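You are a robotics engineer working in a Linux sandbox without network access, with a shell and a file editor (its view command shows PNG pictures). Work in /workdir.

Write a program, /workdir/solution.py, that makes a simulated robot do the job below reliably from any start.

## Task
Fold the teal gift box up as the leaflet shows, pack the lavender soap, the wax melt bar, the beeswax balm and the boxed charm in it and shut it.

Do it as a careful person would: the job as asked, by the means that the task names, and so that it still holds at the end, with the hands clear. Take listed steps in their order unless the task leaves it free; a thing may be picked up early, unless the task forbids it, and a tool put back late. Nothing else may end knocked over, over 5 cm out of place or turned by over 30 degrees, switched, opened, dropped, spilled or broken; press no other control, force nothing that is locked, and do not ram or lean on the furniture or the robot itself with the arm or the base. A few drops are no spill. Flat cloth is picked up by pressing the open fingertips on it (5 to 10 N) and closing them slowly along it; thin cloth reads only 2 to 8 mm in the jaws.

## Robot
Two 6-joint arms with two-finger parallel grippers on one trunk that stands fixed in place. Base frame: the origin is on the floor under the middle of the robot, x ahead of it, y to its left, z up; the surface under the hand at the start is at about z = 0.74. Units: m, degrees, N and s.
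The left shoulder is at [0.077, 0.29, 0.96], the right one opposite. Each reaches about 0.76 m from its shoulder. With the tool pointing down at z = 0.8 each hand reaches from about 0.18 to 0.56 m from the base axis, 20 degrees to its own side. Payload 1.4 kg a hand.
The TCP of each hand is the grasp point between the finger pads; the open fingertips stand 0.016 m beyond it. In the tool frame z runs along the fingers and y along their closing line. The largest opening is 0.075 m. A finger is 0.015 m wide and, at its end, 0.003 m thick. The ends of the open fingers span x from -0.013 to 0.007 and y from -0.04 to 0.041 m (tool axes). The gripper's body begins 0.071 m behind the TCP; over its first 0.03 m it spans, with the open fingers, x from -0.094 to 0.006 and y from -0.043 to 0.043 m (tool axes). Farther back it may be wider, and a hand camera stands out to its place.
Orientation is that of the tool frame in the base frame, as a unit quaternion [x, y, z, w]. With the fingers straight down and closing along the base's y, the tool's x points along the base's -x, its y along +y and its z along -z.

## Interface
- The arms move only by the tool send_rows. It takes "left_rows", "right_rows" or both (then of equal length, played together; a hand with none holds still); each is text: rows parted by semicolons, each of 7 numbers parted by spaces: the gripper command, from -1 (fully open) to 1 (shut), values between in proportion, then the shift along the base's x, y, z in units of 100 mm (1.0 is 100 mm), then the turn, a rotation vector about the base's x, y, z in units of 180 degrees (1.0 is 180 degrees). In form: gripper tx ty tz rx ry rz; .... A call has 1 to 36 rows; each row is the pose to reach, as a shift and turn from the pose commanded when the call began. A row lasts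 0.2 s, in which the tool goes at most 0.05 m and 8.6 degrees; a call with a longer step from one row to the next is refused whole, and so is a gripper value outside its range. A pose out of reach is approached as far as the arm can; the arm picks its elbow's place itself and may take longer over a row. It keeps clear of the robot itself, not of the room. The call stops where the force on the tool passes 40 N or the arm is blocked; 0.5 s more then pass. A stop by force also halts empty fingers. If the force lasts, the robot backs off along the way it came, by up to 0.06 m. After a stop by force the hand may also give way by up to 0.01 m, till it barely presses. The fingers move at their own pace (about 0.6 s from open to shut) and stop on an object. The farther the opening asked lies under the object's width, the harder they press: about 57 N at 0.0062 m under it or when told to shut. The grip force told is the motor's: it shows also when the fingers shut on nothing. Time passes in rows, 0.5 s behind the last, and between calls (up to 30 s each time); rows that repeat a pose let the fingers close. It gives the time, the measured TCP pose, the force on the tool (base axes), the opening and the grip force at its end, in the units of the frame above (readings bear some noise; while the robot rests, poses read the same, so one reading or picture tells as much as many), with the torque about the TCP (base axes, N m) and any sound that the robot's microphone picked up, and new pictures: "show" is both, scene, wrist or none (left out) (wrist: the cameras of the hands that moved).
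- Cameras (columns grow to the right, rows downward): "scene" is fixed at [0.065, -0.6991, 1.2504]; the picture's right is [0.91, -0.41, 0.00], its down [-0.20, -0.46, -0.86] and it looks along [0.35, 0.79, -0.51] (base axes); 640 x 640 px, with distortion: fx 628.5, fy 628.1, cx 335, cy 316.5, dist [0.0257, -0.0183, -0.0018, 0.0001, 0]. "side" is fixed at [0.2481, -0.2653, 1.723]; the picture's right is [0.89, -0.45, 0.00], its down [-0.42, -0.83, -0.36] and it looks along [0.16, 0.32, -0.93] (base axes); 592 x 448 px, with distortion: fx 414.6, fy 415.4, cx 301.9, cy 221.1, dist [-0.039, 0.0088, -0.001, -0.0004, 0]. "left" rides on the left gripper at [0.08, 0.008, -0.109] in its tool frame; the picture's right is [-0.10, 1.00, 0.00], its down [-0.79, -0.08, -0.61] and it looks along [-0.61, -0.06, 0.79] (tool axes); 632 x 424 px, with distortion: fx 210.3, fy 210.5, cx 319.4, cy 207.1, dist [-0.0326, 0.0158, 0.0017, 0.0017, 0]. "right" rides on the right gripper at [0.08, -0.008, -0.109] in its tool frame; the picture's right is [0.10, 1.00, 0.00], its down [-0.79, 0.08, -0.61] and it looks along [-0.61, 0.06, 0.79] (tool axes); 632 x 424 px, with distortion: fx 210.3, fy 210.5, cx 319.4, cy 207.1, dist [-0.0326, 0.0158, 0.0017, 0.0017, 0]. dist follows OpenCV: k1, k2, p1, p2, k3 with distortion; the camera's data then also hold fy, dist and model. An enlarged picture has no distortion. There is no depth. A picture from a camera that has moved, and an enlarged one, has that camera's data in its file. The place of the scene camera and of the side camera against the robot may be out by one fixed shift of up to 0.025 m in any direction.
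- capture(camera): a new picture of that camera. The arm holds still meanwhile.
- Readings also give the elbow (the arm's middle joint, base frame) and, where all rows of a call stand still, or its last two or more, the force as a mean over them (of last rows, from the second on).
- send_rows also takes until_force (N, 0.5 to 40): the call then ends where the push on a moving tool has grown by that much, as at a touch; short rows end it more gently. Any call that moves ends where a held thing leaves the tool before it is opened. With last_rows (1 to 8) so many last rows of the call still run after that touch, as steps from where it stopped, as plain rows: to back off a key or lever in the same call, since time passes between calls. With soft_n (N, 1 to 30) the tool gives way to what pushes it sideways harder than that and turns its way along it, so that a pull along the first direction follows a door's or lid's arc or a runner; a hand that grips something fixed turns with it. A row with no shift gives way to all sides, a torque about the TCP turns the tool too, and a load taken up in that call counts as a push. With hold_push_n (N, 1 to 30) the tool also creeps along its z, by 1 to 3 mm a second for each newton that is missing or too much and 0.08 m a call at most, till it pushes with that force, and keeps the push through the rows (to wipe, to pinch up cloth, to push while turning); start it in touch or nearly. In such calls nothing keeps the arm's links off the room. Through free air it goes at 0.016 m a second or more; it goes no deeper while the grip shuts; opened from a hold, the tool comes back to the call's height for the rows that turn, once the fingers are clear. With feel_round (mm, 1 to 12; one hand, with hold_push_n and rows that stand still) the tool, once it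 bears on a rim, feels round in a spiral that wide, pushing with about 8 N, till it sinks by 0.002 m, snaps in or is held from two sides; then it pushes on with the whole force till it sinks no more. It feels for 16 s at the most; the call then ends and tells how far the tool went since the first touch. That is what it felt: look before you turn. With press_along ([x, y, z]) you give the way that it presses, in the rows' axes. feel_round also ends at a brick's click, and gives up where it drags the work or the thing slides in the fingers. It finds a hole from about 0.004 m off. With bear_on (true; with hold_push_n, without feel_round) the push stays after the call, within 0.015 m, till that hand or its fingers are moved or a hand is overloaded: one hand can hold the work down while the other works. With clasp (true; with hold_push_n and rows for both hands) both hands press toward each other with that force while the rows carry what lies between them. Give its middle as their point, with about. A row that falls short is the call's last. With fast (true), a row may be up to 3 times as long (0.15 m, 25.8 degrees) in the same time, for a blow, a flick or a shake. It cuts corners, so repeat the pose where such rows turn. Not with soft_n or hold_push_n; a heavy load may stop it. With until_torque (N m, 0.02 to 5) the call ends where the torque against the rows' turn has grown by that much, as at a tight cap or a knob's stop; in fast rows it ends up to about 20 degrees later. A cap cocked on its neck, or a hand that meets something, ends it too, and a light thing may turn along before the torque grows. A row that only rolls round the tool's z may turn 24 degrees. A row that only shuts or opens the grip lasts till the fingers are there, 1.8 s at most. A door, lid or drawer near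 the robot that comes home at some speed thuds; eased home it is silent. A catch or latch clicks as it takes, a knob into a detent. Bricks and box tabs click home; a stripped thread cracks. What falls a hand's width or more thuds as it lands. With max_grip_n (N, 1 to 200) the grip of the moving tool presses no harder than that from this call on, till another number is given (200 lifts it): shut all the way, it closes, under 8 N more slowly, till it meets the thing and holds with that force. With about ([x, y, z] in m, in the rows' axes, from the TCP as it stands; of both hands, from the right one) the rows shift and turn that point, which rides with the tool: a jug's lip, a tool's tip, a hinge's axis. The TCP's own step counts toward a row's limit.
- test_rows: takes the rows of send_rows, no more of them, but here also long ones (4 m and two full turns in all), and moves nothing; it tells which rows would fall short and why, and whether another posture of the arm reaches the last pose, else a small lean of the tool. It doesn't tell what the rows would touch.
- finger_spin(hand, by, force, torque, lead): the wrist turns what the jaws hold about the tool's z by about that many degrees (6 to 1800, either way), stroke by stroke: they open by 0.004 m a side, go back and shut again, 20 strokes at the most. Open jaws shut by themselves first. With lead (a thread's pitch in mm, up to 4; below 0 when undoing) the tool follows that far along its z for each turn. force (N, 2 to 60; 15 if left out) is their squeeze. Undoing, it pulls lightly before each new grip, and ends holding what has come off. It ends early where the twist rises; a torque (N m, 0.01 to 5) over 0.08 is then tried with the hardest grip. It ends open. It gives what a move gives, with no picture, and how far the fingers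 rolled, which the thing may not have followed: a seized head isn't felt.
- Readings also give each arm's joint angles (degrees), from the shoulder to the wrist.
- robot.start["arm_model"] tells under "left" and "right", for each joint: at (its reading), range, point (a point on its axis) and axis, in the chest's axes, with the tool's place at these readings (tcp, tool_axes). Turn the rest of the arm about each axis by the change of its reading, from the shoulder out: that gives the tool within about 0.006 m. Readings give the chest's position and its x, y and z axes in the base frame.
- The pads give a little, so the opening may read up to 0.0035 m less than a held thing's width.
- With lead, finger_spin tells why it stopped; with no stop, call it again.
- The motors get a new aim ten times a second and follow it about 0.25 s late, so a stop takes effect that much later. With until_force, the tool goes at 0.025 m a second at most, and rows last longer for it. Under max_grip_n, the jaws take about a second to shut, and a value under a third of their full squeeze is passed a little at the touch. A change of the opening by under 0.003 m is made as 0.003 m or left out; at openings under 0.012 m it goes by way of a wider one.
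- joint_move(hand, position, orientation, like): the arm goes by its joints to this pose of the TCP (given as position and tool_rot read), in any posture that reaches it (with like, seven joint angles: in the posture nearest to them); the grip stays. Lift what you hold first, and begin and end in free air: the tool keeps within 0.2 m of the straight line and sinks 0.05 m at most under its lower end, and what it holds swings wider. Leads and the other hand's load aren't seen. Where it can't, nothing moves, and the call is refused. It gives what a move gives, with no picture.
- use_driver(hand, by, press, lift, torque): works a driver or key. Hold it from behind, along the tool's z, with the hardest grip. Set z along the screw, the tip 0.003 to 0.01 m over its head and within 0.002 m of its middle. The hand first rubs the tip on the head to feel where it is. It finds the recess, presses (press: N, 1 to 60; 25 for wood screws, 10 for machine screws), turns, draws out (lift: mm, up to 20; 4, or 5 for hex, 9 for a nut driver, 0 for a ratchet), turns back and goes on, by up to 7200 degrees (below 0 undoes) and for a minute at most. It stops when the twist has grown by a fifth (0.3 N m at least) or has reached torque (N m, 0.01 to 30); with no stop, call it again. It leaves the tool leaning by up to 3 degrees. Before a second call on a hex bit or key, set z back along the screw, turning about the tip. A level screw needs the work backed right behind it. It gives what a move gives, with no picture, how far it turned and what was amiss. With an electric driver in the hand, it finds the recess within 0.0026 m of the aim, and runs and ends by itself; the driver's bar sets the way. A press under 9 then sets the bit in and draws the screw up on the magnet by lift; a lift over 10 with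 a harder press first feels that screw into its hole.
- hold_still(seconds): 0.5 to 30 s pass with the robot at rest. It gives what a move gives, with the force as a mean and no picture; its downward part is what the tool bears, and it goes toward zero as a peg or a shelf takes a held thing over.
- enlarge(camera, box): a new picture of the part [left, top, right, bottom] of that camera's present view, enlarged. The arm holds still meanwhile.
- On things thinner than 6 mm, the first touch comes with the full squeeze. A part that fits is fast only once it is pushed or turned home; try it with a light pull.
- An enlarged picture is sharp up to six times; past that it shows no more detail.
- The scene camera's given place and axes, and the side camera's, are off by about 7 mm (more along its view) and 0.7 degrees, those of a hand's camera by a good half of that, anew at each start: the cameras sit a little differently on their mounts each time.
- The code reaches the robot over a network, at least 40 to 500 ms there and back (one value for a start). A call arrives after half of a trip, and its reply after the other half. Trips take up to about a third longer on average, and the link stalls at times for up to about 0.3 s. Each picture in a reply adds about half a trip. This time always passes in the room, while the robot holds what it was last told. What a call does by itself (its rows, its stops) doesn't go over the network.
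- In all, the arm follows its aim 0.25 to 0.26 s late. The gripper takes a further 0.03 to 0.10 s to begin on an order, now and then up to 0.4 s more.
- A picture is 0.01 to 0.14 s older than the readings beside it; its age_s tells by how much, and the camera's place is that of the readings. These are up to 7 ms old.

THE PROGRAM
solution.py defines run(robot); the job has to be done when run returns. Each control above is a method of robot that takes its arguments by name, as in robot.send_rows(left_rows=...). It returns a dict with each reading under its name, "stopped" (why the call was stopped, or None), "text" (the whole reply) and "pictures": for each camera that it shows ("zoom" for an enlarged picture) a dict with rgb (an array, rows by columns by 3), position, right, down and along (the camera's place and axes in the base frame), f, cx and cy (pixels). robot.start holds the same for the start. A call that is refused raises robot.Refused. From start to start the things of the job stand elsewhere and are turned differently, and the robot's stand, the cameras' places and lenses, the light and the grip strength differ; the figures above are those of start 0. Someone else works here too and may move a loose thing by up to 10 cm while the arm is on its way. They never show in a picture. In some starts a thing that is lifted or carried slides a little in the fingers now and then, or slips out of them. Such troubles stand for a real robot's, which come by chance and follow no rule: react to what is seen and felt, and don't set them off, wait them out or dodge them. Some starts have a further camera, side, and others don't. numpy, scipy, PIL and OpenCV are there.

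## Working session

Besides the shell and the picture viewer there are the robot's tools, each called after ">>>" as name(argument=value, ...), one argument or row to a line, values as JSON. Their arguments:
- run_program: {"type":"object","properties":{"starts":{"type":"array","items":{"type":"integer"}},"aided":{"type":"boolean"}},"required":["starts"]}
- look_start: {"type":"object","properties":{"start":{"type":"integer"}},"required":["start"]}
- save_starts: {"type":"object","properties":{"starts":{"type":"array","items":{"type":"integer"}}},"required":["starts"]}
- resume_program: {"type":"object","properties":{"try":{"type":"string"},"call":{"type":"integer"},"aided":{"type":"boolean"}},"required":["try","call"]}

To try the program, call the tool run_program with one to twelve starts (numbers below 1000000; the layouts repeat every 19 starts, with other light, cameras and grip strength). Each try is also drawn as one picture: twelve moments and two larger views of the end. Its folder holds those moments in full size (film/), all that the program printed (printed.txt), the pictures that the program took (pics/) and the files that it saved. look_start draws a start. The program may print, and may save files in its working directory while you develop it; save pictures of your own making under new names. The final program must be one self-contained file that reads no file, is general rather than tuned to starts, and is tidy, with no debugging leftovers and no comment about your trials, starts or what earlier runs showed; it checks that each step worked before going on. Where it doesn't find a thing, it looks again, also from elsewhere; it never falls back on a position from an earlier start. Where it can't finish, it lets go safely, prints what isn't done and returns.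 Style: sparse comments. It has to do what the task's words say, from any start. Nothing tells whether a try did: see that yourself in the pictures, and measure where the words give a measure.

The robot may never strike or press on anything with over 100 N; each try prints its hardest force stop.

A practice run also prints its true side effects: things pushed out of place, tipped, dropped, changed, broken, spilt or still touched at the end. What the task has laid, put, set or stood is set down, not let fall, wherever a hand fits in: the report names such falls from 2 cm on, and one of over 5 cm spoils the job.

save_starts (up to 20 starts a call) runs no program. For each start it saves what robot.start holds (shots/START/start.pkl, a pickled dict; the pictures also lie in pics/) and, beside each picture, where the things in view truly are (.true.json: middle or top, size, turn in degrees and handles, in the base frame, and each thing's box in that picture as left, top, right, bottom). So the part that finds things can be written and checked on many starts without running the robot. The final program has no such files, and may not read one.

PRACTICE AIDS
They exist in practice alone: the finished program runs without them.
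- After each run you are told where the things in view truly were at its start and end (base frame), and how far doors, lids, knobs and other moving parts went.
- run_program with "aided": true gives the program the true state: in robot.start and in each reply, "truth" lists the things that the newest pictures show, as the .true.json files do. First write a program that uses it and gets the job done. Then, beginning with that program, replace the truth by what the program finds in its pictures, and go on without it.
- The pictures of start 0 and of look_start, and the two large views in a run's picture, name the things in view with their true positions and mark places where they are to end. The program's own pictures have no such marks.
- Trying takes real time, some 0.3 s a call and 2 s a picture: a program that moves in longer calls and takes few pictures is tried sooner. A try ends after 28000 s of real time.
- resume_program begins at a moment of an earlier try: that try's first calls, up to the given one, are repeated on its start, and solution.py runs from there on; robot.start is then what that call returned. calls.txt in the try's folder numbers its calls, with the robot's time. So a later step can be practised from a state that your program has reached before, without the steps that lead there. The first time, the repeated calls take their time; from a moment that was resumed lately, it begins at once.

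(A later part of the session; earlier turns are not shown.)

```bash
cd /workdir/dev; cat p5_rig.py x_dev.py
```

```text
OPEN = 0.075
Aim = namedtuple('Aim', 'pose opening force')


class Trouble(Exception):
    pass


def other(hand):
    return SIDES[hand == 'left']


def heading(v):
    return np.degrees(np.arctan2(v[1], v[0]))


def attitude(yaw, lean=(0, 0, 0)):
    """Fingers down with their wide edge toward yaw; then the hand leans over by the vector lean (degrees)."""
    return turn(np.radians(np.cross(Z, lean))) @ rz(yaw) @ DOWN


def fingertip(R, opening, finger):
    """The lowest point of a rounded fingertip, in tool axes."""
    down = unit([-R[2, 0], 0, max(-R[2, 2], 0.2)])
    return np.array([0.0005 + 0.003 * np.clip(down[0] / 0.14, -1, 1), finger * (opening / 2 + 0.0005), 0.0135]) \
        + 0.0025 * down


def tip_at(point, R, opening=0.0, finger=0, force=(0, 0, 0)):
    return Aim(frame(point - R @ fingertip(R, opening, finger), R), opening, np.array(force, float))


def tip_of(aim, finger=0):
    return carry(aim.pose, fingertip(aim.pose[:3, :3], aim.opening, finger))


def tool_at(pose, opening=OPEN, force=(0, 0, 0)):
    return Aim(pose, opening, np.array(force, float))


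class Rig:
    """Moves the two arms, with feed-forward for their friction and for the push that is asked for."""

    def __init__(self, robot):
        self.robot = robot
        self.arms = {hand: Arm(hand, robot.start) for hand in SIDES}
        self.box = None
        self.things = {}
        self.seated = set()
        self.clicks = 0
        # With some whim, a stroke that keeps failing gives way to another good one.
        self.whim, self.chance = 0, np.random.default_rng(0)

    def call(self, name, **arguments):
        try:
            reply = getattr(self.robot, name)(**arguments)
        except self.robot.Refused as refusal:
            raise Trouble(refusal) from None
        self.clicks += str(reply.get('heard', '')).count('click')
        if 'left_position' in reply:
            for arm in self.arms.values():
                arm.read(reply)
        self.note_call(name, reply)
        if reply['stopped']:
            for arm in self.arms.values():
                arm.slacken()
            raise Trouble(reply['stopped'])
        return reply

    def send(self, steps, **options):
        """Plays, for each hand, a list of (joint order, opening)."""
        rows = {hand: [] for hand in steps}
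        last = {hand: self.arms[hand].order for hand in steps}
        for step in zip(*steps.values()):
            gaps = [gap(self.arms[hand].fk(last[hand]), self.arms[hand].fk(q)) for hand, (q, _) in zip(steps, step)]
            parts = 1 + int(max(max(np.linalg.norm(d[:3]) / 0.045, np.linalg.norm(d[3:]) / 0.14) for d in gaps))
            for hand, (q, opening) in zip(steps, step):
                rows[hand] += [(between, opening) for between in np.linspace(last[hand], q, parts + 1)[1:]]
                last[hand] = q
        for first in range(0, len(next(iter(rows.values()))), 36):
            texts = {hand + '_rows': self.arms[hand].rows(rows[hand][first:first + 36]) for hand in rows}
            reply = self.call('send_rows', **texts, **options)
            for hand in rows:
                self.arms[hand].adrift |= f'{hand} hand out of reach' in reply['text']
            if any(self.arms[hand].adrift for hand in rows):
                raise Trouble('a hand fell short')

    def resync(self, hand):
        """Rows are relative, so after one that fell short the command is set afresh."""
        arm = self.arms[hand]
        like = np.insert(np.degrees(arm.order), 2, 0.0)
        arm.adrift = False
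        self.call('joint_move', hand=hand, position=arm.sent[:3, 3].tolist(),
                  orientation=Rotation.from_matrix(arm.sent[:3, :3]).as_quat().tolist(), like=like.tolist())

    def move(self, paths, step=0.03, hold=0):
        """Takes each hand in straight lines through its aims."""
        last = {hand: self.arms[hand].aim() for hand in paths}
        fine = {hand: [] for hand in paths}
        for aims in zip(*paths.values()):
            gaps = [gap(last[hand].pose, aim.pose) for hand, aim in zip(paths, aims)]
            parts = max(max(np.linalg.norm(d[:3]) / step, np.linalg.norm(d[3:]) / 0.1,
                            np.linalg.norm(aim.force - last[hand].force) / 3 - 0.99, 0.1)
                        for hand, d, aim in zip(paths, gaps, aims))
            for hand, d, aim in zip(paths, gaps, aims):
                a, last[hand] = last[hand], aim
                fine[hand] += [Aim(nudged(a.pose, d * s), a.opening + s * (aim.opening - a.opening),
                                   a.force + s * (aim.force - a.force))
                               for s in np.linspace(0, 1, 1 + int(np.ceil(parts)))[1:]]
        joints = {hand: self.joints(hand, fine[hand], self.arms[hand].goal) for hand in paths}
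        if None in joints.values():
            raise Trouble('a hand cannot reach there')
        steps = {hand: [self.arms[hand].head_for(q, aim.opening, aim.force) for q, aim in zip(joints[hand], fine[hand])]
                 for hand in paths}
        self.send({hand: rows + rows[-1:] * hold for hand, rows in steps.items()})

    def settle(self, hand, tries=2):
        """Trims away what friction leaves between the goal and the readings."""
        arm = self.arms[hand]
        for _ in range(tries):
            error = gap(arm.fk(arm.q), arm.fk(arm.goal))
            if np.linalg.norm(error[:3]) < 0.0008 and np.linalg.norm(error[3:]) < 0.02:
                return
            way = np.clip((arm.goal - arm.q) / np.radians(0.12), -1, 1)
            over = np.clip((arm.order - arm.q) * way, 0.8 * arm.FRICTION, 1.8 * arm.FRICTION)
            order = np.where(np.abs(way) < 1, arm.order + (arm.goal - arm.q) / 2, arm.goal + way * over)
            arm.drag = np.clip((order - arm.goal) / arm.FRICTION, -1, 1)
            self.send({hand: [(order, arm.width)] * 3})

    def grip(self, hand, opening, squeeze=None):
        arm = self.arms[hand]
        arm.width = opening
        self.send({hand: [(arm.order, opening)]}, **({'max_grip_n': squeeze} if squeeze else {}))

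    def rise(self, hand, height, along_fingers=False):
        """Eases off where the hand is, then lifts it."""
        arm = self.arms[hand]
        here = arm.pose()
        way = -here[:3, 2] if along_fingers else Z
        for back in (0, 0.5, 1):
            above = frame(height * (way + back * unit((arm.points[0] - here[:3, 3]) * [1, 1, 0]))) @ here
            if self.joints(hand, [tool_at(above)], arm.q):
                break
        self.move({hand: [tool_at(pose, arm.width) for pose in (here, above)]}, hold=2)

    def tip(self, hand, finger=0):
        return tip_of(tool_at(self.arms[hand].pose(), self.arms[hand].opening), finger)

    def obstacles(self, box=None, without=None):
        box = box or self.box
        things = [[*pose[:2, 3], TABLE - 0.005, 0.035] for name, pose in self.things.items() if name != without]
        return np.vstack([np.reshape(things, (-1, 4))] + ([box.balls()] if box else []))

    def room(self, hand, q, opening, obstacles):
        balls, as_read = (body(self.arms[hand], q, opening, k) for k in (False, True))
        return min(off_trunk(balls), off_trunk(as_read), off_table(balls), apart(balls, obstacles))

    def joints(self, hand, aims, q=None):
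        """Joint readings along these aims, or None if one is out of reach."""
        arm, found = self.arms[hand], []
        for aim in aims:
            q = arm.solve(aim.pose, arm.seed(aim.pose) if q is None else q)
            if q is None:
                return None
            found.append(q)
        return found

    def travel(self, hand, aim, hold=0):
        """Goes to the aim through free air, round the box and the other arm."""
        arm, partner = self.arms[hand], self.arms[other(hand)]
        arm.local = np.zeros(6)
        ends = self.joints(hand, [aim])
        if ends is None:
            raise Trouble(f'the {hand} hand cannot reach there')
        if arm.adrift:
            self.resync(hand)
        start, end = arm.goal, ends[0]
        obstacles = np.vstack([self.obstacles()] + [body(partner, partner.q, partner.opening),
                                                    body(partner, partner.order, partner.opening, True)])
        opening = max(arm.opening, aim.opening)
        need = min(0.025, *(self.room(hand, q, opening, obstacles) - 0.002 for q in (start, end)))

        def free(a, b):
            between = np.linspace(a, b, 3 + int(np.abs(b - a).max() / 0.06))[1:-1]
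            return all(self.room(hand, q, opening, obstacles) > need for q in between)

        def lifted(q, shift):
            pose = arm.pose(q)
            return arm.solve(frame(pose[:3, 3] + shift, pose[:3, :3]), q)

        out = Y * SIGN[hand]
        shifts = [0.04 * Z, 0.09 * Z, 0.06 * (Z + out), 0.1 * Z + 0.14 * out, 0.14 * Z - 0.05 * X, 0.05 * (Z + X)]
        stops = [q for q in (lifted(q, shift) for q in (start, end) for shift in shifts) if q is not None]
        stops += self.joints(hand, [rest_aim(hand)])
        route = shortest([start, end] + stops, free)
        if route is None:
            raise Trouble(f'the {hand} hand finds no way')
        rows = [arm.head_for(q, aim.opening, np.zeros(3)) for a, b in zip(route, route[1:])
                for q in np.linspace(a, b, 2 + int(np.abs(b - a).max() / 0.13))[1:]]
        self.send({hand: rows + rows[-1:] * hold})


def post(hand, x, y, z, yaw=0, lean=0, opening=OPEN):
    """A pose, given for the left hand and mirrored for the right; the hand leans back and outward."""
    sign = SIGN[hand]
    return tool_at(frame([x, sign * y, z], attitude(sign * yaw, lean * unit([-1, sign, 0]))), opening)


def rest_aim(hand):
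    return post(hand, 0.33, 0.3, 0.93)


def shortest(stops, free):
    """The shortest chain of free joint moves from stops[0] to stops[1]."""
    queue, done = [(0.0, [0])], set()
    while queue:
        cost, chain = heapq.heappop(queue)
        here = chain[-1]
        if here in done or len(chain) > 1 and not free(stops[chain[-2]], stops[here]):
            continue
        if here == 1:
            return [stops[k] for k in chain]
        done.add(here)
        for k in set(range(len(stops))) - done:
            heapq.heappush(queue, (cost + np.abs(stops[k] - stops[here]).max() + 0.05, chain + [k]))
    return None

import pickle, time
np.set_printoptions(suppress=True, linewidth=200, precision=2)
class Dev(Watcher):
    told={}; quiet=loud=False; clicks=0
    def __init__(s,robot):
        s.cams=list(robot.start['pictures']); s.calls=0; s.log=[]; s.truth={}; s.time=0; s.views={h:[] for h in SIDES}; super().__init__(robot); s.take(robot.start)
    def take(s,r):
        if r.get('pictures'):
            for t in r.get('truth',[]): s.truth[t['name'].replace('teal gift box ','')]=t|{'call':s.calls}
    def note_call(s,name,r):
        s.calls+=1; s.time=r.get('time',s.time); s.take(r)
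        s.log.append(dict(call=s.calls,name=name,r=r|{'pictures':{k:p|{'rgb':cv2.imencode('.jpg',p['rgb'],[cv2.IMWRITE_JPEG_QUALITY,90 if k in SIDES else 70])[1]} for k,p in r.get('pictures',{}).items()}},q={h:a.q.copy() for h,a in s.arms.items()},order={h:a.order.copy() for h,a in s.arms.items()},pose={h:a.pose() for h,a in s.arms.items()},mount={h:a.mount for h,a in s.arms.items()}))
        extra=[(k+': '+str(v))[:200] for k,v in r.items() if not (k in('stopped','text','time','pictures','truth') or k.startswith(('left_','right_','chest')) or 'joints allow' in k or k=='taken' or 'of its own' in k or k==r['stopped'] or k=='stops so far')]
        if r['stopped'] or extra: print('!',s.calls,(r['stopped'] or '')[:90],extra if not r['stopped'] else '')
    def checkpoint(s,name):
        pickle.dump(s.__dict__|dict(robot=None,log=[],looks=[],box=(s.box.pose,s.box.angles),arms={h:a.__dict__ for h,a in s.arms.items()}),open(name+'.pkl','wb'))
        print('checkpoint',name,'call',s.calls,'t',s.time)
    @classmethod
    def resume(c,robot,path):
        s=c.__new__(c); s.__dict__.update(pickle.load(open('/workdir/runs/'+path,'rb'))); s.robot=robot; s.box=Box(*s.box)
        for h,d in list(s.arms.items()): s.arms[h]=Arm.__new__(Arm); s.arms[h].__dict__.update(d)
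        return s
    @classmethod
    def at(c,robot,run,call):
        k=next(k for k in pickle.load(open(f'/workdir/runs/{run}/looks.pkl','rb')) if k['call']==call)
        s=c.__new__(c); s.__dict__.update(robot=robot,calls=call,log=[],truth=k['truth'],time=0,clutter={},box=Box(*k['box']),covariance=k['cov'],arms={})
        s.__dict__.update(k.get('more',{}))
        for h,d in k['arms'].items(): s.arms[h]=Arm.__new__(Arm); s.arms[h].__dict__.update(d)
        return s
    def save(s): pickle.dump(s.log,open('log.pkl','wb')); pickle.dump(getattr(s,'looks',[]),open('looks.pkl','wb'))
    def true_box(s):
        b=s.truth['teal gift box']; return Box(frame([*b['centre'][:2],TABLE],rz(b['yaw']+90)),{k:t['now'] for k,t in s.truth.items() if 'now' in t})
    def note(s,*what,cam='side'):
        s.call('capture',camera=cam if cam in s.cams else 'scene'); b=s.truth['teal gift box']
        print(s.calls,*what,b['centre'],b['yaw'],b['tilt'],' '.join(short(k)+'=%d'%s.truth[k]['now'] for k in NAMES[1:] if k in s.truth and s.truth[k]['call']==s.calls and abs(s.truth[k]['now']-s.told.get(k,0))>1.5 and not s.told.update({k:s.truth[k]['now']})))
    def say(s,*w):
        if w[0]=='  sight':
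            t=s.truth.get(w[1])
            if w[2]>0.3: print(s.calls,*w[:3],t and t['call']==s.calls and np.r_[(w[3][:2,3]-t['centre'][:2])*1000,wrap(heading(w[3][:3,0])-t['yaw'],180)].round())
            return
        if 'sweep' not in w[0] or s.loud: print(s.calls,*w)
    def plans(s,name,work,pin): print(name,work.hand,round(work.score,2),work.stroke.recipe[2:],'pin',round(pin.score,2),round(pin.stroke.weight),(carry(invert(s.box.pose),pin.stroke.spot)*1000).round()[:2],pin.stroke.R[:,2])
    def look(s,view,unsure=None):
        hand=view.arm.side; s.looks=getattr(s,'looks',[])
        s.looks.append(dict(call=s.calls,hand=hand,unsure=unsure,box=(s.box.pose,s.box.angles),cov=s.covariance.copy(),arms={h:copy.deepcopy(a.__dict__) for h,a in s.arms.items()},truth=copy.deepcopy(s.truth),more=dict(things=dict(s.things),cams=s.cams)))
        fit=super().look(view,unsure); t=s.truth.get('teal gift box'); e=''
        if not fit: print(s.calls,' look',hand[0],'FAILED'); return fit
        if t and t['call']==s.calls: e=np.r_[(s.box.pose[:2,3]-t['centre'][:2])*1000,wrap(heading(s.box.pose[:3,0])-90-t['yaw'])].round().astype(int)
        tr=lambda k:'/%.0f'%s.truth[k]['now'] if k in s.truth and s.truth[k]['call']==s.calls else ''
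        bad=[k for k in NAMES[1:] if k in (unsure or {}) or tr(k) and abs(s.truth[k]['now']-s.box.angles[k])>6]
        if s.quiet: return fit
        f=support(fit.view,expected_marks(fit.view,s.box))
        print(s.calls,' look',hand[0],'%d/%d'%(f.sum(),len(f)),e,' '.join('%s=%.0f%s'%(short(k),s.box.angles[k],tr(k)) for k in bad))
        return fit
short=lambda k:''.join(w[0] for w in k.split())+k[-1]
def run_steps(g,first=0,last=99,audit=False,tries=8):
    import sys,traceback
    sys.stdout=open('out.txt','w',buffering=1) if type(g.robot).__name__!='Fake' else sys.stdout
    try:
        for _,step,folds in STEPS[first:last]:
            if not persist(g,step,folds,tries): print('GAVE UP',step.__name__); break
            g.checkpoint(step.__name__)
            if audit and folds and step is not shut_lid:
                keep=g.box.angles; g.box=g.box.bent({k:0 for k in folds}) if step is not raise_back else g.box; g.quiet=True
                try: study(g,folds)
                except Trouble as t: print('AUDIT',t); let_go(g)
                g.box=g.box.bent(keep); g.quiet=False
        if step is shut_lid: g.call('hold_still',seconds=20)
        g.told.clear(); g.note('end',cam='scene')
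    except Exception: traceback.print_exc(file=sys.stdout); raise
    finally: g.save(); sys.stdout=sys.__stdout__
def rejoin(robot,path,call):
    g=Dev.resume(robot,path); g.calls=call; g.call('hold_still',seconds=0.5)
    for h,a in g.arms.items(): a.slacken(); a.width=a.opening; g.resync(h)
    return g
def pick(robot,batch,name):
    import glob
    ps=glob.glob(f'/workdir/runs/{batch}_start*/{name}.pkl')
    mine=robot.start.get('time')
    p=min(ps,key=lambda p:abs(pickle.load(open(p,'rb'))['time']-mine))
    return Dev.resume(robot,p[len('/workdir/runs/'):])
```

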